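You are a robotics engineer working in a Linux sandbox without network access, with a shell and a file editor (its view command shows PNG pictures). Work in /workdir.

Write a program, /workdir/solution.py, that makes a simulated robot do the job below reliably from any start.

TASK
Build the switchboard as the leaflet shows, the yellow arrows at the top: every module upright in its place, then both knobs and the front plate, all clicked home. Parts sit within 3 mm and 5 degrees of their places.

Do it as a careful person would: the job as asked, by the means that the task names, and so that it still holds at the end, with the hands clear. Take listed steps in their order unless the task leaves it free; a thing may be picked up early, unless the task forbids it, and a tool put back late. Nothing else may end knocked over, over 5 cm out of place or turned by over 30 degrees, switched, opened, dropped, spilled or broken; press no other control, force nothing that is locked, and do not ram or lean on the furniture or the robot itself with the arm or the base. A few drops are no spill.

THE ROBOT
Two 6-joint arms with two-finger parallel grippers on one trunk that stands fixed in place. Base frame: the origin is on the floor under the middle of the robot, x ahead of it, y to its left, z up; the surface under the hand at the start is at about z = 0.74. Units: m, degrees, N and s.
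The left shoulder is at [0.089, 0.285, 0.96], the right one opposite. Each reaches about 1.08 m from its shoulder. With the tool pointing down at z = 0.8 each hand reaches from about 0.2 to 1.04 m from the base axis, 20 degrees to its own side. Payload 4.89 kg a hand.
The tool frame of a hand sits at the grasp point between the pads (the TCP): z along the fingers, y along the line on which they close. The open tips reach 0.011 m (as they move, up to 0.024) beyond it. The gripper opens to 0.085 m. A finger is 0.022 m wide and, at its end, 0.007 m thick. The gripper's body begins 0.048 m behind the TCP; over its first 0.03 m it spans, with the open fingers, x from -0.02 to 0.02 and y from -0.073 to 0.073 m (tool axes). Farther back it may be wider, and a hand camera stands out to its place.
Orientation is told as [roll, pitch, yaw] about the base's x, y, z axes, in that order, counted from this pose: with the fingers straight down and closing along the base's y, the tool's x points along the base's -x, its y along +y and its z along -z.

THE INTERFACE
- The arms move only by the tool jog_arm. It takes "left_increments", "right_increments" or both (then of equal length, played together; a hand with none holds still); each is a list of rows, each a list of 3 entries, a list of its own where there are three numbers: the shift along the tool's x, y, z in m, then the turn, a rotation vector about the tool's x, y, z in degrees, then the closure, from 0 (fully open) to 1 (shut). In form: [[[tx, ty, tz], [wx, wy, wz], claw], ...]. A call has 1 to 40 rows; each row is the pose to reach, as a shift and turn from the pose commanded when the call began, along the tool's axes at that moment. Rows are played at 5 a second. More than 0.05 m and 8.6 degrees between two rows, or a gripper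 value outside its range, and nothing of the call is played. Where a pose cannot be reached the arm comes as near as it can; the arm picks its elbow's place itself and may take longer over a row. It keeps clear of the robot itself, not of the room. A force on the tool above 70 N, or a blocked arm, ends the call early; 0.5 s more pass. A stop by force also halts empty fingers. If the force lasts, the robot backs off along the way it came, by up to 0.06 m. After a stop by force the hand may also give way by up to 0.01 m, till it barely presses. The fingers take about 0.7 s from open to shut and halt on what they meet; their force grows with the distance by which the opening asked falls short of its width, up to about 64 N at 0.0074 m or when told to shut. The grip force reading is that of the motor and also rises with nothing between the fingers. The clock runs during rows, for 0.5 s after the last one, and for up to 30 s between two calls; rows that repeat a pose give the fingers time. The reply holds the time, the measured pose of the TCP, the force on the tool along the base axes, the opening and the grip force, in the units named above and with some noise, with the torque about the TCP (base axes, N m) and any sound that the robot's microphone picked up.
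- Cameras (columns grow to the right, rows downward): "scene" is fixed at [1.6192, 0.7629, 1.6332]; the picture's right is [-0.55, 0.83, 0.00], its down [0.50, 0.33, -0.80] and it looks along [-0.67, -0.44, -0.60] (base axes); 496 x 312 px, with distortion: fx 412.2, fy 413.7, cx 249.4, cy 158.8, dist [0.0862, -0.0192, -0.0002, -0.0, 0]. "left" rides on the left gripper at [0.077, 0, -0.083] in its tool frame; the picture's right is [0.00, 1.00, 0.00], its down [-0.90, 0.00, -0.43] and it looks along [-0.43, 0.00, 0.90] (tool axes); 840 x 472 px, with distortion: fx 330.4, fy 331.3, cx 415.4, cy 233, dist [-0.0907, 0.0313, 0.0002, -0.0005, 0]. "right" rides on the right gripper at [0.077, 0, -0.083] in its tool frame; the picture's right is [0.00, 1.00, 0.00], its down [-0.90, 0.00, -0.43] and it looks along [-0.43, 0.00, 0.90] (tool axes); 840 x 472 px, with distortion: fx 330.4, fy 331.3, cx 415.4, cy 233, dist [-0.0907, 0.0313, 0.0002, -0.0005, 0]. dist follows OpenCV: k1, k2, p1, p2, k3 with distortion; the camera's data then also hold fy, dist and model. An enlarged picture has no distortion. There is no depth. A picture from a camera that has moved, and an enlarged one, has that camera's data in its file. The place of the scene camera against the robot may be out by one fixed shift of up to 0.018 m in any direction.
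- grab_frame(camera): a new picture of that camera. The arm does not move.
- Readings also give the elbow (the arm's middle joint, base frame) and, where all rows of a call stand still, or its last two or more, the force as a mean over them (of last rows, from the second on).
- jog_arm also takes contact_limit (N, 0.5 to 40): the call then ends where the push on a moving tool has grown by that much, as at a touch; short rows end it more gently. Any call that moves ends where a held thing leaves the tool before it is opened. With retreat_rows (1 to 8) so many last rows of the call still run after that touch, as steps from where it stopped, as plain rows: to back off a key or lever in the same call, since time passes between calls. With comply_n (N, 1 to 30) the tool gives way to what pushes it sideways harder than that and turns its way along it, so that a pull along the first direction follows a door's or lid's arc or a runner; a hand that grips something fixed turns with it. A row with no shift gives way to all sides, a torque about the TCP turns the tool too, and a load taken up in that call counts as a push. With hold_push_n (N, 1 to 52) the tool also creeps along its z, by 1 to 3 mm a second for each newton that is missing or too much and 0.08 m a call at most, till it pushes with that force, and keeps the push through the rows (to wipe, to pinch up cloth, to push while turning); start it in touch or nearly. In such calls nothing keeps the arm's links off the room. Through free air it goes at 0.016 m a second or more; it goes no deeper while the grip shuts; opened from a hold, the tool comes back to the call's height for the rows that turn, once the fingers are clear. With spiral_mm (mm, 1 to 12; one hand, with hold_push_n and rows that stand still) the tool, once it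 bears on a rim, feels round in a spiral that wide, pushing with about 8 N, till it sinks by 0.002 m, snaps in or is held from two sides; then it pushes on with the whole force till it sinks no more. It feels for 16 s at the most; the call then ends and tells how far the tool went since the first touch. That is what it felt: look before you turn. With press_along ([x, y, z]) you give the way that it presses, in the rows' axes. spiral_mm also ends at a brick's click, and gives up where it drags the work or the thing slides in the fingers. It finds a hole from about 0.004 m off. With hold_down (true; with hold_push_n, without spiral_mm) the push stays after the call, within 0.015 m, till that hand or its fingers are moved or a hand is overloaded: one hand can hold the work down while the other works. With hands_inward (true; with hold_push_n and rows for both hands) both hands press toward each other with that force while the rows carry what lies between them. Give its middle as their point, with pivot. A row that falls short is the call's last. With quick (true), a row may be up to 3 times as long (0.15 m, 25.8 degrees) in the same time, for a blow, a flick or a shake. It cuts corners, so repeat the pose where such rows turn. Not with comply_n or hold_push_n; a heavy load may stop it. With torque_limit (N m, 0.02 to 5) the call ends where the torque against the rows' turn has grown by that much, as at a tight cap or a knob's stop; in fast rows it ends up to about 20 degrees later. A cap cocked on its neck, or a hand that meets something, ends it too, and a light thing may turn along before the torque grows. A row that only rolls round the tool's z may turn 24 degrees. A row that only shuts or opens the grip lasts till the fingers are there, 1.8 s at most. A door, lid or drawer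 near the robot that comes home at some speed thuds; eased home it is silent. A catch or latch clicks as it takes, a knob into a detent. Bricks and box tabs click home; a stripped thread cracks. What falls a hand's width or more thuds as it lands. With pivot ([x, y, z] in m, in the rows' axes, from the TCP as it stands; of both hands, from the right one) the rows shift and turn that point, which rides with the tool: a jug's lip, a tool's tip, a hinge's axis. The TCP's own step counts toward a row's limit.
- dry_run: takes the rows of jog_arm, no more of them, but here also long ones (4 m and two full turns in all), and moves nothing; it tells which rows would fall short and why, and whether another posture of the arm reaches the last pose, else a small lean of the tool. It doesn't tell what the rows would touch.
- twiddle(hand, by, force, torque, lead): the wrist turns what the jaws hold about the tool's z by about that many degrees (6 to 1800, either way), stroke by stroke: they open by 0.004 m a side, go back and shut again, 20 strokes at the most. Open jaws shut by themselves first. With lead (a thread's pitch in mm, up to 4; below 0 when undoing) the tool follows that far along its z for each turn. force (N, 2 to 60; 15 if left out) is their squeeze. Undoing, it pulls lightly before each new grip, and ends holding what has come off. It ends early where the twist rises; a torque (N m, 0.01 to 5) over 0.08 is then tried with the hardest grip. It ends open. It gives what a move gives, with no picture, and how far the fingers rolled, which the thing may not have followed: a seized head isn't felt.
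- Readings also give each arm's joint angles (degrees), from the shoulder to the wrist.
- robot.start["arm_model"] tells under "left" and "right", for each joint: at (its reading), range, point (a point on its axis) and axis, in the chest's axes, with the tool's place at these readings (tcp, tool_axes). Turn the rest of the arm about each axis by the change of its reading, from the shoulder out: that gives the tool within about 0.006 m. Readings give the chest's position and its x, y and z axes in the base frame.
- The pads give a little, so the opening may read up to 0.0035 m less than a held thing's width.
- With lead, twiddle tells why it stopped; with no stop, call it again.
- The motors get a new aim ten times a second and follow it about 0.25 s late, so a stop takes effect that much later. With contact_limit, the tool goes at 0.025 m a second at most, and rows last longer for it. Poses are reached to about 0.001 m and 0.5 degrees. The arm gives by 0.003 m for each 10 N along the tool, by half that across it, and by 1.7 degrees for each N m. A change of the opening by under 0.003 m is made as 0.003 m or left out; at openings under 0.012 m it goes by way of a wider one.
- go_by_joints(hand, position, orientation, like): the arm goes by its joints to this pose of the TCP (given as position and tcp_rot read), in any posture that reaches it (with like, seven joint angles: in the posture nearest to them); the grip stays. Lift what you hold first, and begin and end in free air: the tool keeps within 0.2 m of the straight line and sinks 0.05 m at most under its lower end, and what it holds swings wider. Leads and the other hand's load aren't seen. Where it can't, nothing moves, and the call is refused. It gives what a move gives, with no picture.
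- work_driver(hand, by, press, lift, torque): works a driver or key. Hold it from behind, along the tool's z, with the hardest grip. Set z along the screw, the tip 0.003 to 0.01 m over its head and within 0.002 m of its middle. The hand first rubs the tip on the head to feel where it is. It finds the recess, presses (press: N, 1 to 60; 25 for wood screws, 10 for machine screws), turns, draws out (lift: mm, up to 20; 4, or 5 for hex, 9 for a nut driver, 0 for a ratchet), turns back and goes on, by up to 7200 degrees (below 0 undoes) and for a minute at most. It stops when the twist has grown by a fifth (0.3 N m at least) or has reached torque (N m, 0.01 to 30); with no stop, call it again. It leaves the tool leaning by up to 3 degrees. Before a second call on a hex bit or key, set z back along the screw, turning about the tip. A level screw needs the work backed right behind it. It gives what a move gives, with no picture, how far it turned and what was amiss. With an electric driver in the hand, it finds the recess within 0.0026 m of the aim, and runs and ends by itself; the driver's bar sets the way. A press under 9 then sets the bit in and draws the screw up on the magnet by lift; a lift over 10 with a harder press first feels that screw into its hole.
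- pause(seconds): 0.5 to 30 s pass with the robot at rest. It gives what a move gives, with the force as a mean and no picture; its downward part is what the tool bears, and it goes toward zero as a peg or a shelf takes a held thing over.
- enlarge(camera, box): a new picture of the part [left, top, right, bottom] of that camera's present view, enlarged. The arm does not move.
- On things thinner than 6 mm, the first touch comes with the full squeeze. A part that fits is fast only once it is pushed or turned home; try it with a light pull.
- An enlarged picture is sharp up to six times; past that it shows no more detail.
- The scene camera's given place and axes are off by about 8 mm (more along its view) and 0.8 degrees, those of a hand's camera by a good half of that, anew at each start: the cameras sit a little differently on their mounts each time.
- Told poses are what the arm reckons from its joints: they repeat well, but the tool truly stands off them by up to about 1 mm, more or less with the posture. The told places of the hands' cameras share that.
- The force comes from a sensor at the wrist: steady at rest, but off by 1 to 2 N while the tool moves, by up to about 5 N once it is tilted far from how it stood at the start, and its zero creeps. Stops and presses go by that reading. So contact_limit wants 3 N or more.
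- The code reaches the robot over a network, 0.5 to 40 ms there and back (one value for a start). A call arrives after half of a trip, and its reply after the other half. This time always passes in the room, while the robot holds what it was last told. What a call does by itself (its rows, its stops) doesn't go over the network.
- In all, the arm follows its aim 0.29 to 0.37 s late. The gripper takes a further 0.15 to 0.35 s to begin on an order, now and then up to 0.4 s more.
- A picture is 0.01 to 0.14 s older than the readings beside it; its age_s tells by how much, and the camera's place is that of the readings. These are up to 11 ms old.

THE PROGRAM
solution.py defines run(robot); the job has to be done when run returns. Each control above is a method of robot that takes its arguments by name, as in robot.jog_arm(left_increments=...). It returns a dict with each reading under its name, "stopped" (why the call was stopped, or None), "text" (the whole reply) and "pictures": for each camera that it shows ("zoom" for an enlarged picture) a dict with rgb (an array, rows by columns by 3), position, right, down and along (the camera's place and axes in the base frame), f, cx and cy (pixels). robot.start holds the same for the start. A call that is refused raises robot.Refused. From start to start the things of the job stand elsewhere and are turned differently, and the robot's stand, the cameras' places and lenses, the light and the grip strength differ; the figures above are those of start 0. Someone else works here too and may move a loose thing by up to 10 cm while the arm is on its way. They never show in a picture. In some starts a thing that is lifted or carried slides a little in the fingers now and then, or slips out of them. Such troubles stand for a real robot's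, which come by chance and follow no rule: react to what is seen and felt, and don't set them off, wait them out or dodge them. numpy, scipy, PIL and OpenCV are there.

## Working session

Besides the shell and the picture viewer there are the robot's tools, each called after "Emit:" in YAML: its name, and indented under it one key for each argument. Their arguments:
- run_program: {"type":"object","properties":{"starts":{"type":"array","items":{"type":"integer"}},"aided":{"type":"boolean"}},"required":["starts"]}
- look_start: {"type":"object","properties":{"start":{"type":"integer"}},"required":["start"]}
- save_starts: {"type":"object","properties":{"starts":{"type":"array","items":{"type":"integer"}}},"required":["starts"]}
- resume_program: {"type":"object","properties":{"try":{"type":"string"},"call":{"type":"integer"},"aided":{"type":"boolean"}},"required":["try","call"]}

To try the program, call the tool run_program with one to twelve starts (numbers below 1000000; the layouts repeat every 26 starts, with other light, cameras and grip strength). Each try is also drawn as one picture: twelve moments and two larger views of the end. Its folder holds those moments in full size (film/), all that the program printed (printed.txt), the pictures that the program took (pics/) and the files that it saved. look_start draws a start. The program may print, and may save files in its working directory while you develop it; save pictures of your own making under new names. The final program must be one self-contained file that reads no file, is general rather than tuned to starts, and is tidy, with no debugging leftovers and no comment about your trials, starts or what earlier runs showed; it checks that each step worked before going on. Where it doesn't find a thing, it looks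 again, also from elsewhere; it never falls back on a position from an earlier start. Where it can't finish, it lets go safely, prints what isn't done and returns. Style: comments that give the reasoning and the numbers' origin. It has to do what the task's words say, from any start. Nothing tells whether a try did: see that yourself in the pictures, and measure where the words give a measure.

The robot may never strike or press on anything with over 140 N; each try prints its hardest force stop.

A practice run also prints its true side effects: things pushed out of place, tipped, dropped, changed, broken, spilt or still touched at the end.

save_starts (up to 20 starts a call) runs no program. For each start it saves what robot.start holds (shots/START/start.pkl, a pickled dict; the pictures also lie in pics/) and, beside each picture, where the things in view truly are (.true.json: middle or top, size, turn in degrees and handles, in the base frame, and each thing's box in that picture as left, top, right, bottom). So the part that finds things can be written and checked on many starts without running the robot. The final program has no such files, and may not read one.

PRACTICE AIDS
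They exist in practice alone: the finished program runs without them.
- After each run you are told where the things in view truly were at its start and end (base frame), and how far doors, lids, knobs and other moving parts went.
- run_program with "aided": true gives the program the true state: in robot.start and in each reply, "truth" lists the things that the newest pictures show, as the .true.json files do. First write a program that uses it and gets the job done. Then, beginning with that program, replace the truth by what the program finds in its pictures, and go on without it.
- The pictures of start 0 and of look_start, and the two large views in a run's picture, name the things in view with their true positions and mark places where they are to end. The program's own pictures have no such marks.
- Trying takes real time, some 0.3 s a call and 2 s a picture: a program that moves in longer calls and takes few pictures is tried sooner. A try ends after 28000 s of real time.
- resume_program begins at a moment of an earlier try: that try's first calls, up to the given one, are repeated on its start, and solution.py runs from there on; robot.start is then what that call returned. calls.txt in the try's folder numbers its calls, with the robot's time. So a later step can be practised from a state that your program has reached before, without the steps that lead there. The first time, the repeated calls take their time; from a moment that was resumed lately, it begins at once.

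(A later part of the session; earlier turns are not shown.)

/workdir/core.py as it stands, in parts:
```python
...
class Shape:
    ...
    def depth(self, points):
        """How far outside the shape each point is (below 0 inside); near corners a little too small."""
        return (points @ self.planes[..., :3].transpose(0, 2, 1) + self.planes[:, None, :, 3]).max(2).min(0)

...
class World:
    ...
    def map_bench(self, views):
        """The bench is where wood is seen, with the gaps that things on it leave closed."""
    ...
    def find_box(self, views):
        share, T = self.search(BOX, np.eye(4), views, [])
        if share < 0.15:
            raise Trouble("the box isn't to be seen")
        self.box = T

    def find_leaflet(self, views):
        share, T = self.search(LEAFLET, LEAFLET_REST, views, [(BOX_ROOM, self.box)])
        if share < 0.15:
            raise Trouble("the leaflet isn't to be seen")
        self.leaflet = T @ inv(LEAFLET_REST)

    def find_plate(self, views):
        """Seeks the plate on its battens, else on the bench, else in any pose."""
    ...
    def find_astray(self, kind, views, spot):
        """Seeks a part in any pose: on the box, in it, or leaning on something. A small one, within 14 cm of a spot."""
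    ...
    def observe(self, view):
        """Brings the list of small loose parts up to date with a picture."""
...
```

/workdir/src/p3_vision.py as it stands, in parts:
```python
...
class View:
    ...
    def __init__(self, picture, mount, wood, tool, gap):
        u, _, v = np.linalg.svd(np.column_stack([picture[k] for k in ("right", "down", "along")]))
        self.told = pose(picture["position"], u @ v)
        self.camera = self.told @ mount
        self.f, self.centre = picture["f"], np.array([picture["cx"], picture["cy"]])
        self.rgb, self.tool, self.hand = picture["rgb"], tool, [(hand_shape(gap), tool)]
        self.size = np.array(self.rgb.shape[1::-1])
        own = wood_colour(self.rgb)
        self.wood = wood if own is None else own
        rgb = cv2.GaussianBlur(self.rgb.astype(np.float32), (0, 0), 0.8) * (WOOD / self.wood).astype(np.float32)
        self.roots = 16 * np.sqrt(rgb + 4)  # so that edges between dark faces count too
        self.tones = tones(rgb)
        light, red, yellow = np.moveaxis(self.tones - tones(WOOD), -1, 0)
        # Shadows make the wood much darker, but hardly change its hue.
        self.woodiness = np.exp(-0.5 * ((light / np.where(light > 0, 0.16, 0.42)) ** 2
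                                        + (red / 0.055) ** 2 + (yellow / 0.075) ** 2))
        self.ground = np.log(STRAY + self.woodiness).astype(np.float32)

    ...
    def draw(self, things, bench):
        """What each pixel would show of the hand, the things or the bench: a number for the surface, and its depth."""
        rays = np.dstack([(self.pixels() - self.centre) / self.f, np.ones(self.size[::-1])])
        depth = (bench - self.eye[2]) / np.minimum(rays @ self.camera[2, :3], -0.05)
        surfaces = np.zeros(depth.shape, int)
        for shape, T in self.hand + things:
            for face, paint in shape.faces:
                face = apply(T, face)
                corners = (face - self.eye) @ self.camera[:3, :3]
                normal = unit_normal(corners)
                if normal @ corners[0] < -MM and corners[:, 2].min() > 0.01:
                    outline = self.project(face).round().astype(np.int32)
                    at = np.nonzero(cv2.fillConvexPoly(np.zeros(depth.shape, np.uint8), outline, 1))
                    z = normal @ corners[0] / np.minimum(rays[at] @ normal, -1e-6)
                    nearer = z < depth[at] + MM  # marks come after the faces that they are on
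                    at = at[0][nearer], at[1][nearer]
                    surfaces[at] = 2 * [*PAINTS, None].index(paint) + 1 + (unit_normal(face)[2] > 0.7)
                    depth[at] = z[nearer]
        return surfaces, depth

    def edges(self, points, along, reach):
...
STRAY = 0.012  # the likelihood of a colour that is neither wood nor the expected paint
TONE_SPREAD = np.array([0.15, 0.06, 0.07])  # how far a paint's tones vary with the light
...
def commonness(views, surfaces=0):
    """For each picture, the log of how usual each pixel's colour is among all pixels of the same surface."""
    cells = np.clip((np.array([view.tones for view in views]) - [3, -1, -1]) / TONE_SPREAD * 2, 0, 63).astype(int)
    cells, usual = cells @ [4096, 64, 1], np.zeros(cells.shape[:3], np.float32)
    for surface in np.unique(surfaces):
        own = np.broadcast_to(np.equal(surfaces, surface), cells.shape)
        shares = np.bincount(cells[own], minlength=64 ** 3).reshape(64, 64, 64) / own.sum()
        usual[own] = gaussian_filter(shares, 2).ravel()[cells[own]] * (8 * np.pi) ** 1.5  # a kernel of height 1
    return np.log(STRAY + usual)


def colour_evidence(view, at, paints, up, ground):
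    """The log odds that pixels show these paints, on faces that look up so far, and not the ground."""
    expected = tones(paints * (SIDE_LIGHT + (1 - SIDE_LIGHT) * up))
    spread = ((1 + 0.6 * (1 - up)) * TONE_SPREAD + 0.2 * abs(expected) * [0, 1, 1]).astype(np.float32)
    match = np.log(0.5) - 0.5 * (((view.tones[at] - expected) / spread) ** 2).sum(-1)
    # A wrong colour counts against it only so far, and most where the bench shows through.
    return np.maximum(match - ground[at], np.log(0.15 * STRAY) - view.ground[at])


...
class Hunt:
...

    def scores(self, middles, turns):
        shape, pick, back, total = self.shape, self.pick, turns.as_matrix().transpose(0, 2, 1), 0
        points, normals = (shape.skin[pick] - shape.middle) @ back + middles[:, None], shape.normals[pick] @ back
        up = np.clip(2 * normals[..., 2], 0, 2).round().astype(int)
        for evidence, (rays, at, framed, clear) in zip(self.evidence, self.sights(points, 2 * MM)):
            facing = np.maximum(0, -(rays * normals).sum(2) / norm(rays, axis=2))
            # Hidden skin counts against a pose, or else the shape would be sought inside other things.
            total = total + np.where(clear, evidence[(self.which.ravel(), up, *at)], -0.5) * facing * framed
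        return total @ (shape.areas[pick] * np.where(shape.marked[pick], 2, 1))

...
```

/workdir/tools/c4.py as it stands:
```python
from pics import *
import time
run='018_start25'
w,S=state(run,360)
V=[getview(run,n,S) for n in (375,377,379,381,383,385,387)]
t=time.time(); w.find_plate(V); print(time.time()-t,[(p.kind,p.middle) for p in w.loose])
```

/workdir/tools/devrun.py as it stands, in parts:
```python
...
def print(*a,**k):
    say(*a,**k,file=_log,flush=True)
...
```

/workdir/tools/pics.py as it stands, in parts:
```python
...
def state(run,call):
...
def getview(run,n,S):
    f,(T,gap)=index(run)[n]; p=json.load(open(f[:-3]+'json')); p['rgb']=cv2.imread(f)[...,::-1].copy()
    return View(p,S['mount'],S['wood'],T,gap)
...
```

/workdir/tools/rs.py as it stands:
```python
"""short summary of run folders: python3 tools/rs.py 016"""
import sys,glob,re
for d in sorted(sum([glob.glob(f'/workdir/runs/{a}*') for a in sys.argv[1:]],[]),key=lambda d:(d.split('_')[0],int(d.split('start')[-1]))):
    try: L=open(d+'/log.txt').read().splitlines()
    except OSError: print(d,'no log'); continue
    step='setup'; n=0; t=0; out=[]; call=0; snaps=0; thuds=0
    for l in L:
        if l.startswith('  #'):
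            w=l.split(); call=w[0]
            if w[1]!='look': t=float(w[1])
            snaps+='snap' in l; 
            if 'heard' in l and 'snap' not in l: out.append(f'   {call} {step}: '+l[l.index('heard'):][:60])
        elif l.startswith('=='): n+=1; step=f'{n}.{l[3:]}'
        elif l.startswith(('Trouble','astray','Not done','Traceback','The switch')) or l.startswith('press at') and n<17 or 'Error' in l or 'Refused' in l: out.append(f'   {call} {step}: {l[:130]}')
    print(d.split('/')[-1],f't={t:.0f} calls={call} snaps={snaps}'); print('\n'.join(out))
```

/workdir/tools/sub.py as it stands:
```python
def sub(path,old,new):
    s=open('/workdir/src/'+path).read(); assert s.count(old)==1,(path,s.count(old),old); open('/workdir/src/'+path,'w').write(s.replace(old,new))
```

Emit:
run_program:
  starts: [0,1,2,3,4,5,6,7,21,25]
  aided: true

```text
start 0: the program ran to its end; ended at 2207 s after 811 calls; force stops 0; side effects: sb outlet13 on the floor; picture: runs/019_start0/film.png
truly, at the start (base frame, m): switchboard box middle [0.863, 0.237, 0.763], turned 179.0 degrees; two-way switch middle [0.575, 0.315, 0.758], turned 167.0 degrees; light switch middle [0.716, 0.324, 0.758], turned -165.0 degrees; light switch middle [0.559, 0.22, 0.758], turned -151.0 degrees; light switch middle [0.778, 0.05, 0.758], turned 171.0 degrees; bell push middle [0.31, 0.224, 0.751], turned -45.0 degrees; two-way switch middle [0.495, 0.216, 0.751], turned 34.0 degrees; fan regulator middle [0.677, 0.164, 0.762], turned -84.0 degrees; light switch middle [0.609, 0.008, 0.758], turned -178.0 degrees; light switch middle [0.523, 0.313, 0.758], turned 155.0 degrees; light dimmer middle [0.514, -0.011, 0.762], turned 109.0 degrees; five-pin insert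 middle [0.645, 0.233, 0.756], turned -92.0 degrees; power switch middle [0.428, 0.244, 0.758], turned -179.0 degrees; phone charger insert middle [0.701, -0.058, 0.75], turned -97.0 degrees; five-pin insert middle [0.371, 0.146, 0.756], turned 64.0 degrees; white fan knob middle [1.024, 0.297, 0.748], turned -63.0 degrees
truly, at the end (base frame, m): switchboard box middle [0.872, 0.227, 0.763], turned 180.0 degrees; two-way switch middle [0.929, 0.161, 0.783], turned 180.0 degrees; light switch middle [0.884, 0.227, 0.783], turned 180.0 degrees; light switch middle [0.884, 0.161, 0.783], turned -180.0 degrees; light switch middle [0.861, 0.227, 0.783], turned -180.0 degrees; bell push middle [0.839, 0.161, 0.783], turned 180.0 degrees; two-way switch middle [0.816, 0.161, 0.783], turned 180.0 degrees; fan regulator middle [0.917, 0.227, 0.787], turned 180.0 degrees; light switch middle [0.861, 0.161, 0.783], turned -180.0 degrees; light switch middle [0.906, 0.161, 0.783], turned 180.0 degrees; light dimmer middle [0.827, 0.227, 0.787], turned 180.0 degrees; five-pin insert middle [0.917, 0.293, 0.781], turned 179.0 degrees; power switch middle [0.884, 0.293, 0.783], turned 180.0 degrees; phone charger insert middle [0.861, 0.293, 0.781], turned 180.0 degrees; white fan knob middle [1.024, 0.297, 0.748], turned -63.0 degrees; black dimmer knob middle [1.096, 0.275, 0.748], turned 121.0 degrees

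start 1: the program ran to its end; ended at 2222 s after 1209 calls; force stops 0; side effects: none; picture: runs/019_start1/film.png
truly, at the start (base frame, m): switchboard box middle [0.86, 0.078, 0.763], turned -170.0 degrees; two-way switch middle [0.561, 0.28, 0.758], turned 142.0 degrees; light switch middle [0.69, 0.298, 0.751], turned 177.0 degrees; light switch middle [0.504, 0.184, 0.758], turned 169.0 degrees; light switch middle [0.667, 0.105, 0.758], turned 139.0 degrees; bell push middle [0.545, -0.056, 0.751], turned -29.0 degrees; two-way switch middle [0.386, 0.136, 0.751], turned 30.0 degrees; fan regulator middle [0.373, 0.284, 0.762], turned 138.0 degrees; light switch middle [0.547, 0.037, 0.751], turned 92.0 degrees; light switch middle [0.489, 0.307, 0.758], turned -158.0 degrees; light dimmer middle [0.618, -0.027, 0.762], turned -84.0 degrees; five-pin insert middle [0.568, 0.126, 0.756], turned 154.0 degrees; power switch middle [0.452, 0.193, 0.758], turned 168.0 degrees; phone charger insert middle [0.691, 0.179, 0.75], turned 47.0 degrees; five-pin insert middle [0.843, 0.277, 0.756], turned -81.0 degrees; white fan knob middle [0.902, 0.252, 0.748], turned -173.0 degrees
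truly, at the end (base frame, m): switchboard box middle [0.831, 0.108, 0.763], turned -169.0 degrees; two-way switch middle [0.898, 0.053, 0.783], turned -169.0 degrees; light switch middle [0.842, 0.11, 0.783], turned -169.0 degrees; light switch middle [0.832, 0.041, 0.783], turned -169.0 degrees; light switch middle [0.876, 0.049, 0.783], turned -170.0 degrees; bell push middle [0.81, 0.037, 0.783], turned -170.0 degrees; two-way switch middle [0.788, 0.033, 0.783], turned -169.0 degrees; fan regulator middle [0.875, 0.116, 0.787], turned -169.0 degrees; light switch middle [0.82, 0.106, 0.783], turned -169.0 degrees; light switch middle [0.854, 0.045, 0.783], turned -169.0 degrees; light dimmer middle [0.787, 0.1, 0.787], turned -169.0 degrees; five-pin insert middle [0.863, 0.181, 0.781], turned -169.0 degrees; power switch middle [0.83, 0.175, 0.783], turned -169.0 degrees; phone charger insert middle [0.808, 0.171, 0.781], turned -169.0 degrees; five-pin insert middle [0.775, 0.164, 0.781], turned -169.0 degrees; white fan knob middle [0.5, 0.22, 0.754], turned 80.0 degrees

start 2: the program ran to its end; ended at 1862 s after 1067 calls; force stops 0; side effects: none; picture: runs/019_start2/film.png
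truly, at the start (base frame, m): switchboard box middle [0.804, 0.195, 0.763], turned -177.0 degrees; two-way switch middle [0.575, 0.171, 0.758], turned -156.0 degrees; light switch middle [0.666, 0.331, 0.758], turned -173.0 degrees; light switch middle [0.524, -0.005, 0.758], turned 166.0 degrees; light switch middle [0.638, 0.137, 0.751], turned -33.0 degrees; bell push middle [0.464, 0.042, 0.751], turned -3.0 degrees; two-way switch middle [0.4, 0.133, 0.758], turned 177.0 degrees; fan regulator middle [0.732, 0.011, 0.762], turned 80.0 degrees; light switch middle [0.586, -0.034, 0.758], turned 171.0 degrees; light switch middle [0.496, 0.3, 0.758], turned 149.0 degrees; light dimmer middle [0.423, 0.283, 0.762], turned 122.0 degrees; five-pin insert middle [0.587, 0.309, 0.756], turned -130.0 degrees; power switch middle [0.446, 0.211, 0.758], turned 146.0 degrees; phone charger insert middle [0.819, -0.01, 0.75], turned 50.0 degrees; five-pin insert middle [0.344, 0.234, 0.756], turned -146.0 degrees; white fan knob middle [0.978, 0.279, 0.748], turned 144.0 degrees
truly, at the end (base frame, m): switchboard box middle [0.815, 0.194, 0.763], turned -176.0 degrees; two-way switch middle [0.875, 0.132, 0.783], turned -176.0 degrees; light switch middle [0.808, 0.127, 0.783], turned -176.0 degrees; light switch middle [0.83, 0.129, 0.783], turned -176.0 degrees; light switch middle [0.803, 0.193, 0.783], turned -176.0 degrees; bell push middle [0.785, 0.126, 0.783], turned -176.0 degrees; two-way switch middle [0.763, 0.124, 0.783], turned -176.0 degrees; fan regulator middle [0.86, 0.197, 0.787], turned -176.0 degrees; light switch middle [0.826, 0.195, 0.783], turned -176.0 degrees; light switch middle [0.853, 0.13, 0.783], turned -176.0 degrees; light dimmer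 middle [0.77, 0.191, 0.787], turned -176.0 degrees; five-pin insert middle [0.765, 0.257, 0.781], turned -176.0 degrees; power switch middle [0.821, 0.26, 0.783], turned -176.0 degrees; phone charger insert middle [0.799, 0.259, 0.781], turned -176.0 degrees; five-pin insert middle [0.855, 0.263, 0.781], turned -176.0 degrees; white fan knob middle [0.86, 0.197, 0.806], turned 152.0 degrees

start 3: the program did not end by itself; ended at 1250 s after 657 calls; force stops 0; side effects: none; picture: runs/019_start3/film.png
truly, at the start (base frame, m): switchboard box middle [0.805, 0.212, 0.763], turned 179.0 degrees; two-way switch middle [0.649, 0.194, 0.758], turned -153.0 degrees; light switch middle [0.675, 0.284, 0.758], turned 160.0 degrees; light switch middle [0.479, 0.069, 0.758], turned -164.0 degrees; light switch middle [0.78, -0.038, 0.758], turned 167.0 degrees; bell push middle [0.407, 0.047, 0.751], turned 41.0 degrees; two-way switch middle [0.386, 0.169, 0.751], turned -44.0 degrees; fan regulator middle [0.605, 0.294, 0.762], turned -129.0 degrees; light switch middle [0.579, 0.16, 0.758], turned 152.0 degrees; light switch middle [0.524, 0.334, 0.758], turned -168.0 degrees; light dimmer middle [0.756, 0.039, 0.762], turned 65.0 degrees; five-pin insert middle [0.438, 0.315, 0.756], turned -73.0 degrees; power switch middle [0.477, 0.222, 0.758], turned 147.0 degrees; phone charger insert middle [0.849, 0.052, 0.75], turned -18.0 degrees; five-pin insert middle [0.546, -0.032, 0.756], turned -79.0 degrees; white fan knob middle [0.959, 0.225, 0.748], turned -82.0 degrees
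truly, at the end (base frame, m): switchboard box middle [0.817, 0.211, 0.763], turned 179.0 degrees; two-way switch middle [0.872, 0.144, 0.783], turned 179.0 degrees; light switch middle [0.828, 0.211, 0.783], turned 179.0 degrees; light switch middle [0.804, 0.145, 0.783], turned 179.0 degrees; light switch middle [0.849, 0.144, 0.783], turned 179.0 degrees; bell push middle [0.782, 0.145, 0.783], turned 179.0 degrees; two-way switch middle [0.759, 0.146, 0.783], turned 179.0 degrees; fan regulator middle [0.862, 0.21, 0.787], turned 179.0 degrees; light switch middle [0.827, 0.145, 0.783], turned 179.0 degrees; light switch middle [0.805, 0.211, 0.783], turned 179.0 degrees; light dimmer middle [0.772, 0.212, 0.787], turned 179.0 degrees; five-pin insert middle [0.773, 0.278, 0.781], turned 179.0 degrees; power switch middle [0.829, 0.277, 0.783], turned 179.0 degrees; phone charger insert middle [0.806, 0.277, 0.781], turned 179.0 degrees; five-pin insert middle [0.863, 0.276, 0.781], turned 179.0 degrees; white fan knob middle [0.862, 0.21, 0.806], turned -78.0 degrees

start 4: the program ran to its end; ended at 2119 s after 1144 calls; force stops 0; side effects: none; picture: runs/019_start4/film.png
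truly, at the start (base frame, m): switchboard box middle [0.82, 0.233, 0.763], turned -178.0 degrees; two-way switch middle [0.657, 0.2, 0.758], turned 151.0 degrees; light switch middle [0.685, 0.344, 0.758], turned -171.0 degrees; light switch middle [0.512, 0.158, 0.751], turned -52.0 degrees; light switch middle [0.683, 0.067, 0.758], turned -169.0 degrees; bell push middle [0.395, 0.045, 0.751], turned -61.0 degrees; two-way switch middle [0.562, 0.245, 0.751], turned -94.0 degrees; fan regulator middle [0.82, 0.05, 0.762], turned -179.0 degrees; light switch middle [0.585, 0.051, 0.758], turned -161.0 degrees; light switch middle [0.49, 0.23, 0.758], turned 146.0 degrees; light dimmer middle [0.438, 0.343, 0.762], turned -168.0 degrees; five-pin insert middle [0.293, 0.308, 0.756], turned -96.0 degrees; power switch middle [0.44, 0.268, 0.758], turned 175.0 degrees; phone charger insert middle [0.58, 0.183, 0.75], turned -171.0 degrees; five-pin insert middle [0.584, 0.335, 0.756], turned 77.0 degrees; white fan knob middle [0.928, 0.391, 0.748], turned -163.0 degrees
truly, at the end (base frame, m): switchboard box middle [0.824, 0.231, 0.763], turned -177.0 degrees; two-way switch middle [0.883, 0.167, 0.783], turned -178.0 degrees; light switch middle [0.838, 0.165, 0.783], turned -177.0 degrees; light switch middle [0.813, 0.23, 0.783], turned -177.0 degrees; light switch middle [0.816, 0.164, 0.783], turned -178.0 degrees; bell push middle [0.793, 0.163, 0.783], turned -177.0 degrees; two-way switch middle [0.771, 0.162, 0.783], turned -177.0 degrees; fan regulator middle [0.869, 0.233, 0.787], turned -177.0 degrees; light switch middle [0.861, 0.166, 0.783], turned -177.0 degrees; light switch middle [0.835, 0.231, 0.783], turned -177.0 degrees; light dimmer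 middle [0.779, 0.229, 0.787], turned -177.0 degrees; five-pin insert middle [0.776, 0.295, 0.781], turned -177.0 degrees; power switch middle [0.832, 0.297, 0.783], turned -177.0 degrees; phone charger insert middle [0.81, 0.296, 0.781], turned -177.0 degrees; five-pin insert middle [0.866, 0.299, 0.781], turned -177.0 degrees; white fan knob middle [0.5, 0.22, 0.748], turned 147.0 degrees

start 5: the program did not end by itself; ended at 980 s after 551 calls; force stops 0; side effects: none; picture: runs/019_start5/film.png
truly, at the start (base frame, m): switchboard box middle [0.819, 0.32, 0.763], turned -136.0 degrees; two-way switch middle [0.679, 0.166, 0.758], turned -142.0 degrees; light switch middle [0.678, 0.273, 0.751], turned 33.0 degrees; light switch middle [0.687, 0.005, 0.751], turned -117.0 degrees; light switch middle [0.756, 0.17, 0.758], turned -128.0 degrees; bell push middle [0.556, 0.049, 0.751], turned -161.0 degrees; two-way switch middle [0.601, -0.025, 0.758], turned -126.0 degrees; fan regulator middle [0.538, 0.266, 0.762], turned -56.0 degrees; light switch middle [0.727, 0.065, 0.758], turned -154.0 degrees; light switch middle [0.514, 0.184, 0.758], turned -129.0 degrees; light dimmer middle [0.809, -0.008, 0.762], turned 50.0 degrees; five-pin insert middle [0.723, 0.472, 0.756], turned -134.0 degrees; power switch middle [0.596, 0.154, 0.758], turned -154.0 degrees; phone charger insert middle [0.889, 0.44, 0.75], turned -153.0 degrees; five-pin insert middle [0.463, 0.154, 0.756], turned -131.0 degrees; white fan knob middle [0.863, 0.55, 0.748], turned -155.0 degrees
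truly, at the end (base frame, m): switchboard box middle [0.827, 0.321, 0.763], turned -136.0 degrees; two-way switch middle [0.833, 0.235, 0.783], turned -136.0 degrees; light switch middle [0.835, 0.329, 0.783], turned -136.0 degrees; light switch middle [0.819, 0.313, 0.783], turned -135.0 degrees; light switch middle [0.881, 0.282, 0.783], turned -136.0 degrees; bell push middle [0.849, 0.251, 0.783], turned -136.0 degrees; two-way switch middle [0.914, 0.314, 0.783], turned -136.0 degrees; fan regulator middle [0.859, 0.353, 0.787], turned -136.0 degrees; light switch middle [0.865, 0.266, 0.783], turned -136.0 degrees; light switch middle [0.898, 0.298, 0.783], turned -136.0 degrees; light dimmer middle [0.795, 0.29, 0.787], turned -136.0 degrees; five-pin insert middle [0.813, 0.4, 0.781], turned -136.0 degrees; power switch middle [0.789, 0.376, 0.783], turned -135.0 degrees; phone charger insert middle [0.773, 0.361, 0.781], turned -136.0 degrees; five-pin insert middle [0.749, 0.337, 0.781], turned -136.0 degrees; white fan knob middle [0.859, 0.353, 0.806], turned -134.0 degrees

start 6: the program ran to its end; ended at 1578 s after 797 calls; force stops 0; side effects: none; picture: runs/019_start6/film.png
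truly, at the start (base frame, m): switchboard box middle [0.819, 0.084, 0.763], turned -171.0 degrees; two-way switch middle [0.562, 0.214, 0.758], turned -159.0 degrees; light switch middle [0.715, 0.325, 0.758], turned -175.0 degrees; light switch middle [0.533, 0.085, 0.758], turned -162.0 degrees; light switch middle [0.637, 0.023, 0.758], turned 172.0 degrees; bell push middle [0.628, 0.214, 0.751], turned 45.0 degrees; two-way switch middle [0.456, 0.056, 0.751], turned 56.0 degrees; fan regulator middle [0.743, 0.253, 0.762], turned -98.0 degrees; light switch middle [0.661, -0.057, 0.758], turned -175.0 degrees; light switch middle [0.559, 0.312, 0.751], turned -139.0 degrees; light dimmer middle [0.431, 0.277, 0.762], turned -104.0 degrees; five-pin insert middle [0.646, 0.122, 0.756], turned 10.0 degrees; power switch middle [0.471, 0.197, 0.758], turned 162.0 degrees; phone charger insert middle [0.487, 0.338, 0.75], turned -89.0 degrees; five-pin insert middle [0.343, 0.16, 0.756], turned -154.0 degrees; white fan knob middle [0.969, 0.323, 0.748], turned 42.0 degrees
truly, at the end (base frame, m): switchboard box middle [0.826, 0.083, 0.763], turned -171.0 degrees; two-way switch middle [0.892, 0.026, 0.783], turned -171.0 degrees; light switch middle [0.847, 0.019, 0.783], turned -171.0 degrees; light switch middle [0.825, 0.016, 0.783], turned -171.0 degrees; light switch middle [0.837, 0.084, 0.783], turned -171.0 degrees; bell push middle [0.803, 0.012, 0.783], turned -171.0 degrees; two-way switch middle [0.781, 0.009, 0.783], turned -171.0 degrees; fan regulator middle [0.87, 0.09, 0.787], turned -171.0 degrees; light switch middle [0.869, 0.023, 0.783], turned -171.0 degrees; light switch middle [0.815, 0.081, 0.783], turned -171.0 degrees; light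 dimmer middle [0.781, 0.076, 0.787], turned -171.0 degrees; five-pin insert middle [0.86, 0.155, 0.781], turned -171.0 degrees; power switch middle [0.827, 0.15, 0.783], turned -171.0 degrees; phone charger insert middle [0.804, 0.146, 0.781], turned -171.0 degrees; five-pin insert middle [0.771, 0.141, 0.781], turned -171.0 degrees; white fan knob middle [0.87, 0.09, 0.806], turned 54.0 degrees

start 7: the program ran to its end; ended at 1416 s after 554 calls; force stops 0; side effects: none; picture: runs/019_start7/film.png
truly, at the start (base frame, m): switchboard box middle [0.804, 0.046, 0.763], turned 178.0 degrees; two-way switch middle [0.647, 0.118, 0.758], turned -162.0 degrees; light switch middle [0.595, 0.198, 0.758], turned -172.0 degrees; light switch middle [0.528, 0.106, 0.751], turned 22.0 degrees; light switch middle [0.65, 0.006, 0.758], turned 163.0 degrees; bell push middle [0.346, 0.286, 0.751], turned 138.0 degrees; two-way switch middle [0.444, 0.256, 0.758], turned 163.0 degrees; fan regulator middle [0.456, -0.091, 0.762], turned 135.0 degrees; light switch middle [0.603, -0.003, 0.758], turned 174.0 degrees; light switch middle [0.525, 0.301, 0.758], turned -159.0 degrees; light dimmer middle [0.843, 0.246, 0.762], turned 55.0 degrees; five-pin insert middle [0.764, 0.208, 0.756], turned -70.0 degrees; power switch middle [0.499, 0.207, 0.758], turned -167.0 degrees; phone charger insert middle [0.524, 0.015, 0.75], turned 33.0 degrees; five-pin insert middle [0.758, 0.317, 0.756], turned 88.0 degrees; white fan knob middle [0.92, 0.3, 0.748], turned -142.0 degrees
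truly, at the end (base frame, m): switchboard box middle [0.811, 0.044, 0.763], turned 179.0 degrees; two-way switch middle [0.753, -0.021, 0.783], turned 179.0 degrees; light switch middle [0.821, -0.023, 0.783], turned 179.0 degrees; light switch middle [0.822, 0.043, 0.783], turned 179.0 degrees; light switch middle [0.852, 0.084, 0.754], turned 66.0 degrees; bell push middle [0.776, -0.022, 0.783], turned 179.0 degrees; two-way switch middle [0.866, -0.023, 0.783], turned 179.0 degrees; fan regulator middle [0.856, 0.043, 0.787], turned 179.0 degrees; light switch middle [0.798, -0.022, 0.783], turned 179.0 degrees; light switch middle [0.843, -0.023, 0.783], turned 179.0 degrees; light dimmer middle [0.843, 0.246, 0.762], turned 55.0 degrees; five-pin insert middle [0.764, 0.208, 0.756], turned -70.0 degrees; power switch middle [0.499, 0.207, 0.758], turned -167.0 degrees; phone charger insert middle [0.524, 0.015, 0.75], turned 33.0 degrees; five-pin insert middle [0.758, 0.317, 0.756], turned 88.0 degrees; white fan knob middle [0.92, 0.3, 0.748], turned -142.0 degrees

start 21: the program ran to its end; ended at 1984 s after 986 calls; force stops 0; side effects: none; picture: runs/019_start21/film.png
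truly, at the start (base frame, m): switchboard box middle [0.886, 0.282, 0.763], turned -137.0 degrees; two-way switch middle [0.814, 0.124, 0.758], turned -129.0 degrees; light switch middle [0.689, 0.249, 0.751], turned 124.0 degrees; light switch middle [0.635, 0.069, 0.751], turned 45.0 degrees; light switch middle [0.88, 0.046, 0.758], turned -158.0 degrees; bell push middle [0.62, 0.208, 0.751], turned 172.0 degrees; two-way switch middle [0.562, -0.025, 0.751], turned 11.0 degrees; fan regulator middle [0.727, 0.188, 0.762], turned 12.0 degrees; light switch middle [0.807, 0.038, 0.758], turned -119.0 degrees; light switch middle [0.657, 0.114, 0.758], turned -129.0 degrees; light dimmer middle [0.952, 0.114, 0.762], turned -6.0 degrees; five-pin insert middle [0.759, 0.093, 0.756], turned 143.0 degrees; power switch middle [0.545, 0.108, 0.758], turned -150.0 degrees; phone charger insert middle [0.727, 0.347, 0.75], turned 60.0 degrees; five-pin insert middle [0.484, 0.068, 0.756], turned -77.0 degrees; white fan knob middle [0.893, 0.491, 0.748], turned -127.0 degrees
truly, at the end (base frame, m): switchboard box middle [0.917, 0.309, 0.763], turned -136.0 degrees; two-way switch middle [1.003, 0.3, 0.783], turned -136.0 degrees; light switch middle [0.909, 0.302, 0.783], turned -137.0 degrees; light switch middle [0.925, 0.317, 0.783], turned -137.0 degrees; light switch middle [0.954, 0.254, 0.783], turned -136.0 degrees; bell push middle [0.938, 0.238, 0.783], turned -136.0 degrees; two-way switch middle [0.922, 0.223, 0.783], turned -136.0 degrees; fan regulator middle [0.95, 0.34, 0.787], turned -136.0 degrees; light switch middle [0.971, 0.269, 0.783], turned -136.0 degrees; light switch middle [0.987, 0.285, 0.783], turned -136.0 degrees; light dimmer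 middle [0.884, 0.278, 0.787], turned -136.0 degrees; five-pin insert middle [0.904, 0.388, 0.781], turned -136.0 degrees; power switch middle [0.88, 0.365, 0.783], turned -136.0 degrees; phone charger insert middle [0.863, 0.349, 0.781], turned -137.0 degrees; five-pin insert middle [0.839, 0.326, 0.781], turned -137.0 degrees; white fan knob middle [0.95, 0.34, 0.806], turned -116.0 degrees

start 25: the program did not end by itself; ended at 1290 s after 705 calls; force stops 0; side effects: none; picture: runs/019_start25/film.png
truly, at the start (base frame, m): switchboard box middle [0.834, 0.258, 0.763], turned 95.0 degrees; two-way switch middle [0.624, 0.157, 0.758], turned -177.0 degrees; light switch middle [0.617, 0.249, 0.758], turned 164.0 degrees; light switch middle [0.538, 0.128, 0.751], turned -8.0 degrees; light switch middle [0.699, 0.117, 0.758], turned 158.0 degrees; bell push middle [0.516, -0.092, 0.751], turned -111.0 degrees; two-way switch middle [0.413, 0.0, 0.758], turned 154.0 degrees; fan regulator middle [0.875, 0.056, 0.762], turned 139.0 degrees; light switch middle [0.634, 0.085, 0.758], turned -161.0 degrees; light switch middle [0.453, 0.156, 0.758], turned 164.0 degrees; light dimmer middle [0.495, 0.23, 0.762], turned 171.0 degrees; five-pin insert middle [0.78, 0.082, 0.756], turned 92.0 degrees; power switch middle [0.402, 0.225, 0.758], turned 165.0 degrees; phone charger insert middle [0.691, -0.018, 0.75], turned 145.0 degrees; five-pin insert middle [0.789, -0.008, 0.756], turned 89.0 degrees; white fan knob middle [1.008, 0.333, 0.748], turned -145.0 degrees
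truly, at the end (base frame, m): switchboard box middle [0.851, 0.259, 0.763], turned 95.0 degrees; two-way switch middle [0.781, 0.31, 0.783], turned 94.0 degrees; light switch middle [0.786, 0.242, 0.783], turned 94.0 degrees; light switch middle [0.85, 0.27, 0.783], turned 95.0 degrees; light switch middle [0.852, 0.248, 0.783], turned 95.0 degrees; bell push middle [0.782, 0.287, 0.783], turned 95.0 degrees; two-way switch middle [0.79, 0.198, 0.783], turned 95.0 degrees; fan regulator middle [0.855, 0.214, 0.787], turned 95.0 degrees; light switch middle [0.784, 0.265, 0.783], turned 94.0 degrees; light switch middle [0.788, 0.22, 0.783], turned 95.0 degrees; light dimmer middle [0.847, 0.304, 0.787], turned 95.0 degrees; five-pin insert middle [0.913, 0.309, 0.781], turned 95.0 degrees; power switch middle [0.918, 0.253, 0.783], turned 95.0 degrees; phone charger insert middle [0.916, 0.275, 0.781], turned 95.0 degrees; five-pin insert middle [0.92, 0.219, 0.781], turned 94.0 degrees; white fan knob middle [0.855, 0.214, 0.806], turned 177.0 degrees
```

```bash
cd /workdir; python3 tools/rs.py 019 | grep -v astray | cut -c1-110 | uniq -f1 -c | cut -c6- | head -150; for s in 3 5 25; do tail -8 runs/019_start$s/log.txt | cut -c1-200; done
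```

```text
 1 019_start0 t=2207 calls=#811 snaps=13
 1    #211 10.dimmer: Trouble: TEST DROP dimmer
 1    #245 10.dimmer: Trouble: no dimmer is to be seen
 1    #317 11.five-pin insert: Trouble: TEST DROP five-pin insert
 1    #338 11.five-pin insert: Trouble: stopped in row 3 (left hand): the held thing left the tool; the commanded
 1    #339 11.five-pin insert: heard: thud, thud
 1    #385 11.five-pin insert: Trouble: stopped in row 14 (left hand): the held thing left the tool; the commande
 1    #430 11.five-pin insert: press at 1.3595417295381649
 1    #455 13.charger: Trouble: the fingers didn't close on the charger
 1    #501 13.charger: Trouble: stopped in row 2 (left hand): the held thing left the tool; the commanded pose is
 1    #542 14.five-pin insert: Trouble: no way to take the five-pin insert
 1    #558 14.five-pin insert: Trouble: the five-pin insert isn't where it was
 1    #598 14.five-pin insert: Trouble: no five-pin insert is to be seen
 1    #614 14.five-pin insert: Trouble: the five-pin insert isn't where it was
 2    #644 14.five-pin insert: Trouble: no five-pin insert is to be seen
 1    #700 14.five-pin insert: Trouble: the five-pin insert isn't where it was
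 3    #732 14.five-pin insert: Trouble: no five-pin insert is to be seen
 1    #808 14.five-pin insert: Not done: five-pin insert, white knob, black knob, front plate
 1 019_start1 t=2222 calls=#1209 snaps=14
 1    #39 1.two-way switch: Trouble: the box didn't come along
 1    #194 7.fan regulator: Trouble: TEST DROP fan regulator
 1    #312 10.dimmer: Trouble: TEST DROP dimmer
 1    #420 14.five-pin insert: Trouble: TEST DROP five-pin insert
 1    #484 15.white knob: Trouble: TEST DROP white knob
 9    #560 15.white knob: Trouble: the white knob won't stand ready
 1    #1206 15.white knob: Not done: white knob, black knob, front plate
 1 019_start2 t=1862 calls=#1067 snaps=15
 1    #42 1.two-way switch: Trouble: TEST DROP two-way switch
 1    #247 10.dimmer: Trouble: stopped in row 2 (left hand): the held thing left the tool; the commanded pose is 
 1    #262 10.dimmer: Trouble: TEST DROP dimmer
 1    #405 16.black knob: Trouble: TEST DROP black knob
 5    #495 16.black knob: Trouble: the black knob won't stand ready
 1    #846 16.black knob: Trouble: the black knob doesn't go in
 2    #931 16.black knob: Trouble: the black knob won't stand ready
 1    #1056 16.black knob: Trouble: the black knob doesn't go in
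 1    #1056 16.black knob: Not done: black knob, front plate
 1 019_start3 t=1250 calls=#657 snaps=16
 1    #54 2.light switch: Trouble: the fingers didn't close on the light switch
 1    #225 10.dimmer: Trouble: TEST DROP dimmer
 1    #253 10.dimmer: Trouble: no dimmer is to be seen
 1    #305 11.five-pin insert: Trouble: TEST DROP five-pin insert
 1    #357 12.power switch: Trouble: TEST DROP power switch
 1    #391 12.power switch: press at 0.7934978260271606
 1    #441 13.charger: Trouble: TEST DROP charger
 1    #482 13.charger: press at 1.3065699083575841
 1    #518 14.five-pin insert: Trouble: TEST DROP five-pin insert
 2    #592 17.front plate: Trouble: TEST DROP front plate
 1 019_start4 t=2119 calls=#1144 snaps=14
 1    #41 1.two-way switch: Trouble: TEST DROP two-way switch
 1    #117 2.light switch: press at 1.118608879318632
 1    #155 4.light switch: press at 1.2994442337253485
 1    #224 7.fan regulator: Trouble: TEST DROP fan regulator
 1    #361 12.power switch: press at 1.1613189744363248
 1    #385 13.charger: Trouble: TEST DROP charger
 1    #450 15.white knob: Trouble: TEST DROP white knob
 1    #474 15.white knob: Trouble: something is in the way of the white knob
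 8    #558 15.white knob: Trouble: the white knob won't stand ready
 1    #1141 15.white knob: Not done: white knob, black knob, front plate
 1 019_start5 t=980 calls=#551 snaps=16
 1    #229 11.five-pin insert: Trouble: TEST DROP five-pin insert
 1    #318 13.charger: Trouble: TEST DROP charger
 1    #382 14.five-pin insert: Trouble: TEST DROP five-pin insert
 1    #454 16.black knob: Trouble: TEST DROP black knob
 1    #523 17.front plate: Trouble: TEST DROP front plate
 1 019_start6 t=1578 calls=#797 snaps=17
 1    #212 10.dimmer: Trouble: TEST DROP dimmer
 1    #284 11.five-pin insert: Trouble: the five-pin insert doesn't sit as it was taken
 1    #300 11.five-pin insert: Trouble: no way to take the five-pin insert
 1    #316 11.five-pin insert: Trouble: the five-pin insert isn't where it was
 1    #351 11.five-pin insert: Trouble: the fingers didn't close on the five-pin insert
 1    #378 11.five-pin insert: Trouble: stopped in row 22 (left hand): the held thing left the tool; the commande
 1    #514 16.black knob: Trouble: TEST DROP black knob
 1    #581 17.front plate: Trouble: TEST DROP front plate
 1    #630 17.front plate: Trouble: the front plate doesn't sit as it was taken
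 1    #679 17.front plate: Trouble: TEST DROP front plate
 1    #713 17.front plate: Trouble: stopped in row 2 (left hand): the held thing left the tool; the commanded pos
 1    #794 17.front plate: The switchboard is built.
 1 019_start7 t=1416 calls=#554 snaps=8
 1    #89 4.light switch: Trouble: TEST DROP light switch
 1    #134 4.light switch: Trouble: the fingers met something on the way to the light switch
 3    #148 4.light switch: Trouble: no way to take the light switch
 1    #329 9.light switch: Trouble: no light switch is to be seen
 8    #365 9.light switch: Trouble: no way to take the light switch
 1    #551 9.light switch: Trouble: the light switch isn't where it was
 1    #551 9.light switch: Not done: light switch, dimmer, five-pin insert, power switch, charger, five-pin inser
 1 019_start21 t=1984 calls=#986 snaps=16
 1    #39 1.two-way switch: Trouble: the box isn't where it was
 1    #210 7.fan regulator: Trouble: the fan regulator doesn't sit as it was taken
 1    #326 10.dimmer: Trouble: TEST DROP dimmer
 1    #354 10.dimmer: Trouble: no dimmer is to be seen
 1    #393 10.dimmer: Trouble: stopped in row 17 (left hand): the held thing left the tool; the commanded pose is
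 1    #434 10.dimmer: press at 1.8102727023338525
 1    #446 11.five-pin insert: Trouble: the five-pin insert doesn't sit as it was taken
 1    #552 14.five-pin insert: Trouble: TEST DROP five-pin insert
 2    #632 17.front plate: Trouble: TEST DROP front plate
 8    #709 17.front plate: Trouble: no front plate is to be seen
 1    #983 17.front plate: Not done: front plate
 1 019_start25 t=1290 calls=#705 snaps=16
 1    #143 7.fan regulator: Trouble: TEST DROP fan regulator
 1    #193 8.light switch: Trouble: TEST DROP light switch
 3    #223 8.light switch: Trouble: the light switch isn't where it was
 1    #368 11.five-pin insert: Trouble: TEST DROP five-pin insert
 1    #472 14.five-pin insert: Trouble: TEST DROP five-pin insert
 1    #550 16.black knob: Trouble: TEST DROP black knob
 2    #628 17.front plate: Trouble: TEST DROP front plate
  #653 look
  #654 1247.1 6 [ 0.0826  0.0002 -0.0593]  [0.6994, 0.4001, 1.1199] [0.1, -0.3, 0.2] F [0.5, 0.7, 0.4] [-0.11, 0.08, 0.0] 0.032 0.2
  #655 look
  #656 1250.4 13 [-0.02   -0.1302  0.0198]  [0.7205, 0.2699, 1.0998] [-0.1, -35.0, -69.8] F [0.3, 0.7, -0.4] [-0.12, 0.05, -0.03] 0.032 0.1
  #657 look
plate 24.5 0.0 [1.4543 0.2646 0.7651]
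plate 0 0.0 [ 0.228  -0.29    0.7406]
astray front plate [0.8772 0.3013 0.8206] [0.8139 0.217  0.7625] [-0.2199 -0.1706  0.9605] 1.07 0.47 15569
  #546 974.4 10 [-0.0173  0.2805  0.0104]  [0.7991, 0.4004, 1.0996] [-0.4, -25.0, 0.4] F [0.3, -1.0, 2.0] [0.12, 0.13, 0.05] 0.0315 0.0
  #547 look
  #548 976.4 6 [ 0.0812 -0.0001 -0.0604]  [0.7005, 0.4003, 1.1196] [0.0, -0.2, 0.0] F [0.4, -0.6, 0.3] [0.1, 0.03, -0.02] 0.0315 0.1
  #549 look
  #550 979.7 13 [-0.0194 -0.1303  0.0197]  [0.7196, 0.2701, 1.0995] [0.0, -34.9, -70.2] F [-1.6, -0.8, 0.8] [0.12, -0.22, 0.1] 0.0315 0.1
  #551 look
plate 24.5 0.20489443378119002 [0.7938 0.2199 0.7647]
plate 0 0.23444283646888567 [0.7941 0.2149 0.7402]
  #701 look
  #702 1286.5 6 [ 0.0824  0.0001 -0.0597]  [0.6995, 0.4001, 1.1199] [-0.1, 0.1, 0.2] F [0.2, -0.3, -0.2] [0.03, 0.06, -0.01] 0.0319 0.0
  #703 look
  #704 1289.8 13 [-0.0201 -0.1301  0.0201]  [0.72, 0.2705, 1.0996] [0.0, -34.9, -70.1] F [0.7, -0.4, -1.4] [-0.04, 0.07, -0.05] 0.0319 0.0
  #705 look
plate 24.5 0.0 [ 0.228  -0.29    0.7644]
plate 0 0.0 [ 0.228  -0.29    0.7399]
astray front plate [0.7905 0.3643 0.7749] [0.8899 0.2694 0.7675] [-0.1706  0.1153  0.9786] 1.19 0.44 20025
```

```bash
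cd /workdir && for s in 3 5 25; do echo "-- $s"; tail -5 runs/019_start$s/printed.txt | cut -c1-300; tail -2 runs/019_start$s/calls.txt | cut -c1-200; ls -l --time-style=full-iso runs/019_start$s/log.txt runs/019_start$s/film.png | cut -c30-; done; free -m; cd tools;  /usr/bin/time -v python3 c4.py 2>&1 | grep -i "maximum res\|elapsed"; python3 -c "
import resource,runpy
runpy.run_path('c4.py'); print(resource.getrusage(resource.RUSAGE_SELF).ru_maxrss/1e3,'MB')"
```

```text
-- 3
656 1250.4 s jog_arm
657 1250.4 s enlarge
175 1970-01-01 00:00:00.000000000 +0000 runs/019_start3/film.png
890 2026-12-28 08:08:26.742984306 +0000 runs/019_start3/log.txt
-- 5
550 979.7 s jog_arm
551 979.7 s enlarge
649 1970-01-01 00:00:00.000000000 +0000 runs/019_start5/film.png
765 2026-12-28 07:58:42.786959676 +0000 runs/019_start5/log.txt
-- 25
704 1289.8 s jog_arm
705 1289.8 s enlarge
113 1970-01-01 00:00:00.000000000 +0000 runs/019_start25/film.png
239 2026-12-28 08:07:52.186982848 +0000 runs/019_start25/log.txt
               total        used        free      shared  buff/cache   available
Mem:            3984         352        3460          13         405        3632
Swap:              0           0           0
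plate 24.5 0.3088942307692308 [0.68035088 0.2604775  0.76436838]
plate 0 0.2587616822429907 [0.67913248 0.25428667 0.73986838]
astray front plate [0.62411897 0.18444965 0.77486838] [0.67941062 0.26133603 0.77811632] [-0.3345567   0.10718032  0.93626075] 1.44 0.86 135539
24.738080739974976 [('front plate', array([0.67941062, 0.26133603, 0.77811632]))]
1216.18 MB
```

```bash
cd /workdir/tools && (dmesg 2>/dev/null | tail -3); cat /sys/fs/cgroup/memory.events 2>/dev/null; cat > mem.py <<'E'
import resource
from pics import *
import tracemalloc
M=lambda s:(print(s,'rss',resource.getrusage(resource.RUSAGE_SELF).ru_maxrss//1000,'traced now/peak',[x//10**6 for x in tracemalloc.get_traced_memory()]),tracemalloc.reset_peak())
tracemalloc.start()
M('import')
run='018_start25'
w,S=state(run,360)
V=[getview(run,n,S) for n in (375,377,379,381,383,385,387)]; M('views'); print(V[0].size)
w2=World(); w2.map_bench(V); M('map'); w2.find_box(V); M('box'); w2.find_leaflet(V); M('leaflet'); w.observe(V[2]); M('observe')
w.find_plate(V); M('plate')
V=[getview(run,n,S) for n in (367,369,371,373)]; w.loose=[]; w.find_astray('five-pin insert',V,w.box[:3,3]); M('astray')
E
python3 mem.py | grep -v "^plate .* \[\|^astray f"
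```

```text
import rss 87 traced now/peak [0, 0]
views rss 214 traced now/peak [109, 123]
[840 475]
map rss 216 traced now/peak [109, 112]
box rss 347 traced now/peak [109, 243]
leaflet rss 406 traced now/peak [109, 249]
observe rss 406 traced now/peak [109, 154]
astray rss 1211 traced now/peak [63, 355]
```

```bash
cd /workdir/tools && python3 - <<'E'
from sub import sub
sub('p3_vision.py','''    cells = np.clip((np.array([view.tones for view in views]) - [3, -1, -1]) / TONE_SPREAD * 2, 0, 63).astype(int)
    cells, usual = cells @ [4096, 64, 1], np.zeros(cells.shape[:3], np.float32)
''','''    cells = np.array([np.clip((view.tones - [3, -1, -1]) / TONE_SPREAD * 2, 0, 63).astype(int) @ [4096, 64, 1]
                      for view in views], np.int32)
    usual = np.zeros(cells.shape, np.float32)
''')
sub('p3_vision.py','''    return np.maximum(match - ground[at], np.log(0.15 * STRAY) - view.ground[at])''','''    return np.maximum(match - ground[at], np.log(0.15 * STRAY) - view.ground[at], dtype=np.float32)''')
sub('p3_vision.py','''        self.woodiness = np.exp(-0.5 * ((light / np.where(light > 0, 0.16, 0.42)) ** 2
                                        + (red / 0.055) ** 2 + (yellow / 0.075) ** 2))
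        self.ground = np.log(STRAY + self.woodiness).astype(np.float32)''','''        self.woodiness = np.exp(-0.5 * ((light / np.where(light > 0, 0.16, 0.42)) ** 2
                                        + (red / 0.055) ** 2 + (yellow / 0.075) ** 2), dtype=np.float32)
        self.ground = np.log(STRAY + self.woodiness)''')
sub('p3_vision.py','''        surfaces = np.zeros(depth.shape, int)''','''        surfaces = np.zeros(depth.shape, np.uint8)''')
sub('p3_vision.py','''        return surfaces, depth
''','''        return surfaces, np.float32(depth)
''')
sub('p3_vision.py','''    def scores(self, middles, turns):
''','''    def scores(self, middles, turns):
        if len(middles) > 1500:  # in lots, to save memory
            return np.concatenate([self.scores(middles[k:k + 1500], turns[k:k + 1500]) for k in range(0, len(middles), 1500)])
''')
E
cd .. && tools/build.sh tools/devrun.py tools/drops.py; cd tools; python3 mem.py
```

```text
import rss 87 traced now/peak [0, 0]
views rss 205 traced now/peak [98, 111]
[840 475]
map rss 207 traced now/peak [98, 101]
box rss 265 traced now/peak [98, 164]
leaflet rss 299 traced now/peak [98, 204]
observe rss 299 traced now/peak [98, 143]
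plate 24.5 0.3088942307692308 [0.68035088 0.2604775  0.76436838]
plate 0 0.2587616822429907 [0.67913248 0.25428667 0.73986838]
astray front plate [0.62411897 0.18444965 0.77486838] [0.67941062 0.26133603 0.77811632] [-0.3345567   0.10718032  0.93626075] 1.44 0.86 135539
plate rss 299 traced now/peak [98, 195]
astray five-pin insert [0.76911897 0.25944965 0.80486838] [0.79423223 0.25354333 0.75717756] [-0.76470209 -0.64327129 -0.0378519 ] 0.0 0.0 0
astray five-pin insert [0.75911897 0.31944965 0.80986838] [0.77407463 0.29699426 0.76230043] [ 0.89026082  0.44640954 -0.09030055] 0.0 0.0 0
astray five-pin insert [0.75911897 0.20944965 0.78986838] [0.79623667 0.19586049 0.75756066] [ 0.63094525  0.72919029 -0.26493321] -0.03 0.0 -10
astray five-pin insert [0.75911897 0.32944965 0.78986838] [0.78744223 0.32550971 0.74983384] [0.13135655 0.96935005 0.20761971] -0.21 0.0 -1289
astray rss 365 traced now/peak [56, 177]
```

```bash
cd /workdir && for a in 019_start1:484:600 019_start2:405:500 019_start4:450:560; do IFS=: read r n m <<< "$a"; echo "-- $a"; awk -v n=$n -v m=$m '/^  #/{k=substr($1,2)+0} k>=n && k<=m && !/^  #/{print k, $0}' runs/$r/log.txt | cut -c1-140 | head -32; done
```

```text
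-- 019_start1:484:600
484 Trouble: TEST DROP white knob
490 box [0.97 0.95] [0.3728 0.062 ] 0.01
490 recover True []
495 took white knob [ 0.8319 -0.0163  0.7535] 0.0165 59.5 2
498 held white knob 0.9 [-0.0719  0.1518  0.2932] [ 0.0291 -0.0348  0.1578]
500 put -0.9852803208245664
509 took white knob [0.5005 0.2212 0.7535] 0.0159 59.1 1
512 held white knob 0.71 [ 5.3305  0.1066 -4.1803] [ 0.0039 -0.0024  0.1215]
514 put 4.088053683076187
523 took white knob [0.5007 0.2247 0.7535] 0.0159 59.8 1
526 held white knob 0.52 [ 5.5312 -0.0067 -0.113 ] [-0.0024  0.0085 -0.0029]
528 put 0.10153126495215936
537 took white knob [0.499  0.2199 0.7535] 0.0159 59.7 1
540 held white knob 0.89 [ 0.0763  0.1966 -3.7164] [0.0039 0.0039 0.2346]
542 put 3.71625309318635
551 took white knob [0.4987 0.2207 0.7535] 0.0159 59.8 1
554 held white knob 0.65 [ 1.0312 -0.058   0.3062] [-0.0008 -0.0183 -0.0594]
556 put -0.5070519040389909
560 Trouble: the white knob won't stand ready
566 box [0.91 0.93] [ 0.0168 -0.196 ] 0.03
566 recover True []
575 took white knob [0.4998 0.222  0.7535] 0.0159 59.5 1
578 held white knob 0.72 [ 6.0091 -0.0983 -4.3254] [-0.0242  0.005  -0.0774]
580 put 4.51467713042053
589 took white knob [0.497  0.214  0.7535] 0.0157 59.9 1
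592 held white knob 1.0 [ 0.3349 -0.2174 -0.5515] [-0.0204 -0.0206 -0.2186]
594 put -0.33722494243892953
-- 019_start2:405:500
405 Trouble: TEST DROP black knob
411 box [0.91 0.95] [0.8218 0.3673] 0.03
419 astray black knob [0.7671 0.1608 0.7902] [0.7695 0.1608 0.8003] [-0.0378  0.7143 -0.6988] 0.42 0.83 2091
419 recover True []
421 seen black knob 0.8470588235294118 0.7694726098200452
424 took black knob [0.7695 0.1605 0.8005] 0.024 61.3 3
427 held black knob 0.9 [-0.865   0.0431  1.5632] [ 0.035   2.2419 -0.1724]
429 put -2.269548938735877
438 took black knob [0.5031 0.2367 0.7482] 0.024 62.2 2
441 held black knob 0.91 [-0.6692 -0.0007  0.2732] [ 0.0087 -1.3404  0.0078]
443 put -1.9518242031500987
456 took black knob [0.4998 0.2207 0.7482] 0.0235 62.0 2
459 held black knob 0.9 [-0.3199  0.1713 -0.0132] [ 0.0118 -1.2763  0.0032]
461 put -1.341321816457075
470 took black knob [0.4997 0.2208 0.7482] 0.0235 61.4 2
473 held black knob 0.92 [-0.5617  0.1515  0.0123] [ 0.0057 -1.2411  0.0013]
475 put -1.7331455421515374
486 took black knob [0.4996 0.2205 0.7482] 0.0232 61.3 0
489 held black knob 0.75 [-0.3056  0.1921 -0.1495] [ 0.0089 -0.0135 -0.0042]
491 put 0.023275789998833396
495 Trouble: the black knob won't stand ready
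-- 019_start4:450:560
450 Trouble: TEST DROP white knob
456 box [0.87 0.97] [0.1815 0.2351] -0.02
464 true white fan knob [0.842, 0.263, 0.807] -114.0 113
464 astray white knob [0.8365 0.264  0.7999] [0.8437 0.2635 0.8072] [ 0.866  -0.3299  0.3757] 1.02 0.64 2155
464 recover True []
466 seen white knob 0.46938775510204084 3.099274000437506
469 took white knob [0.8438 0.2633 0.8071] 0.0277 31.2 15
472 held white knob 0.69 [ 3.1349 -0.1462 -6.1639] [-0.0111 13.2749 -0.0581]
474 put 10.064983475826628
474 Trouble: something is in the way of the white knob
478 held white knob 0.57 [-5.7468  0.1006  7.4454] [ 0.0062 -0.4503  0.0325]
480 put 3.4004333960347966
488 box [0.9  0.88] [-0.2294 -0.1994] -0.07
488 recover True []
493 took white knob [0.5009 0.2197 0.7479] 0.0274 52.9 4
496 held white knob 0.91 [-0.4069  0.2727 -0.0913] [ 0.0186 -0.659   0.0017]
498 put -1.2005772906517054
507 took white knob [0.5003 0.2199 0.7479] 0.0277 53.5 0
510 held white knob 0.92 [0.033  0.0673 0.2149] [ 0.0003 -0.6831  0.0007]
512 put -0.3923961734630943
521 took white knob [0.4999 0.2199 0.7479] 0.0277 52.6 1
524 held white knob 0.9 [-0.4107  0.3511 -0.4656] [ 0.026  -0.5591 -0.0097]
526 put 0.1425173590703377
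535 took white knob [0.5014 0.22   0.7479] 0.0277 52.3 1
538 held white knob 0.88 [-0.1031  0.3389 -0.3463] [ 0.025  -0.5893 -0.0005]
540 put -0.1698498152020722
549 took white knob [0.5026 0.22   0.7479] 0.0277 52.8 1
552 held white knob 0.97 [-0.4826  0.2928 -0.3859] [ 0.0165 -0.7775 -0.0065]
554 put -0.08455215983493858
558 Trouble: the white knob won't stand ready
```

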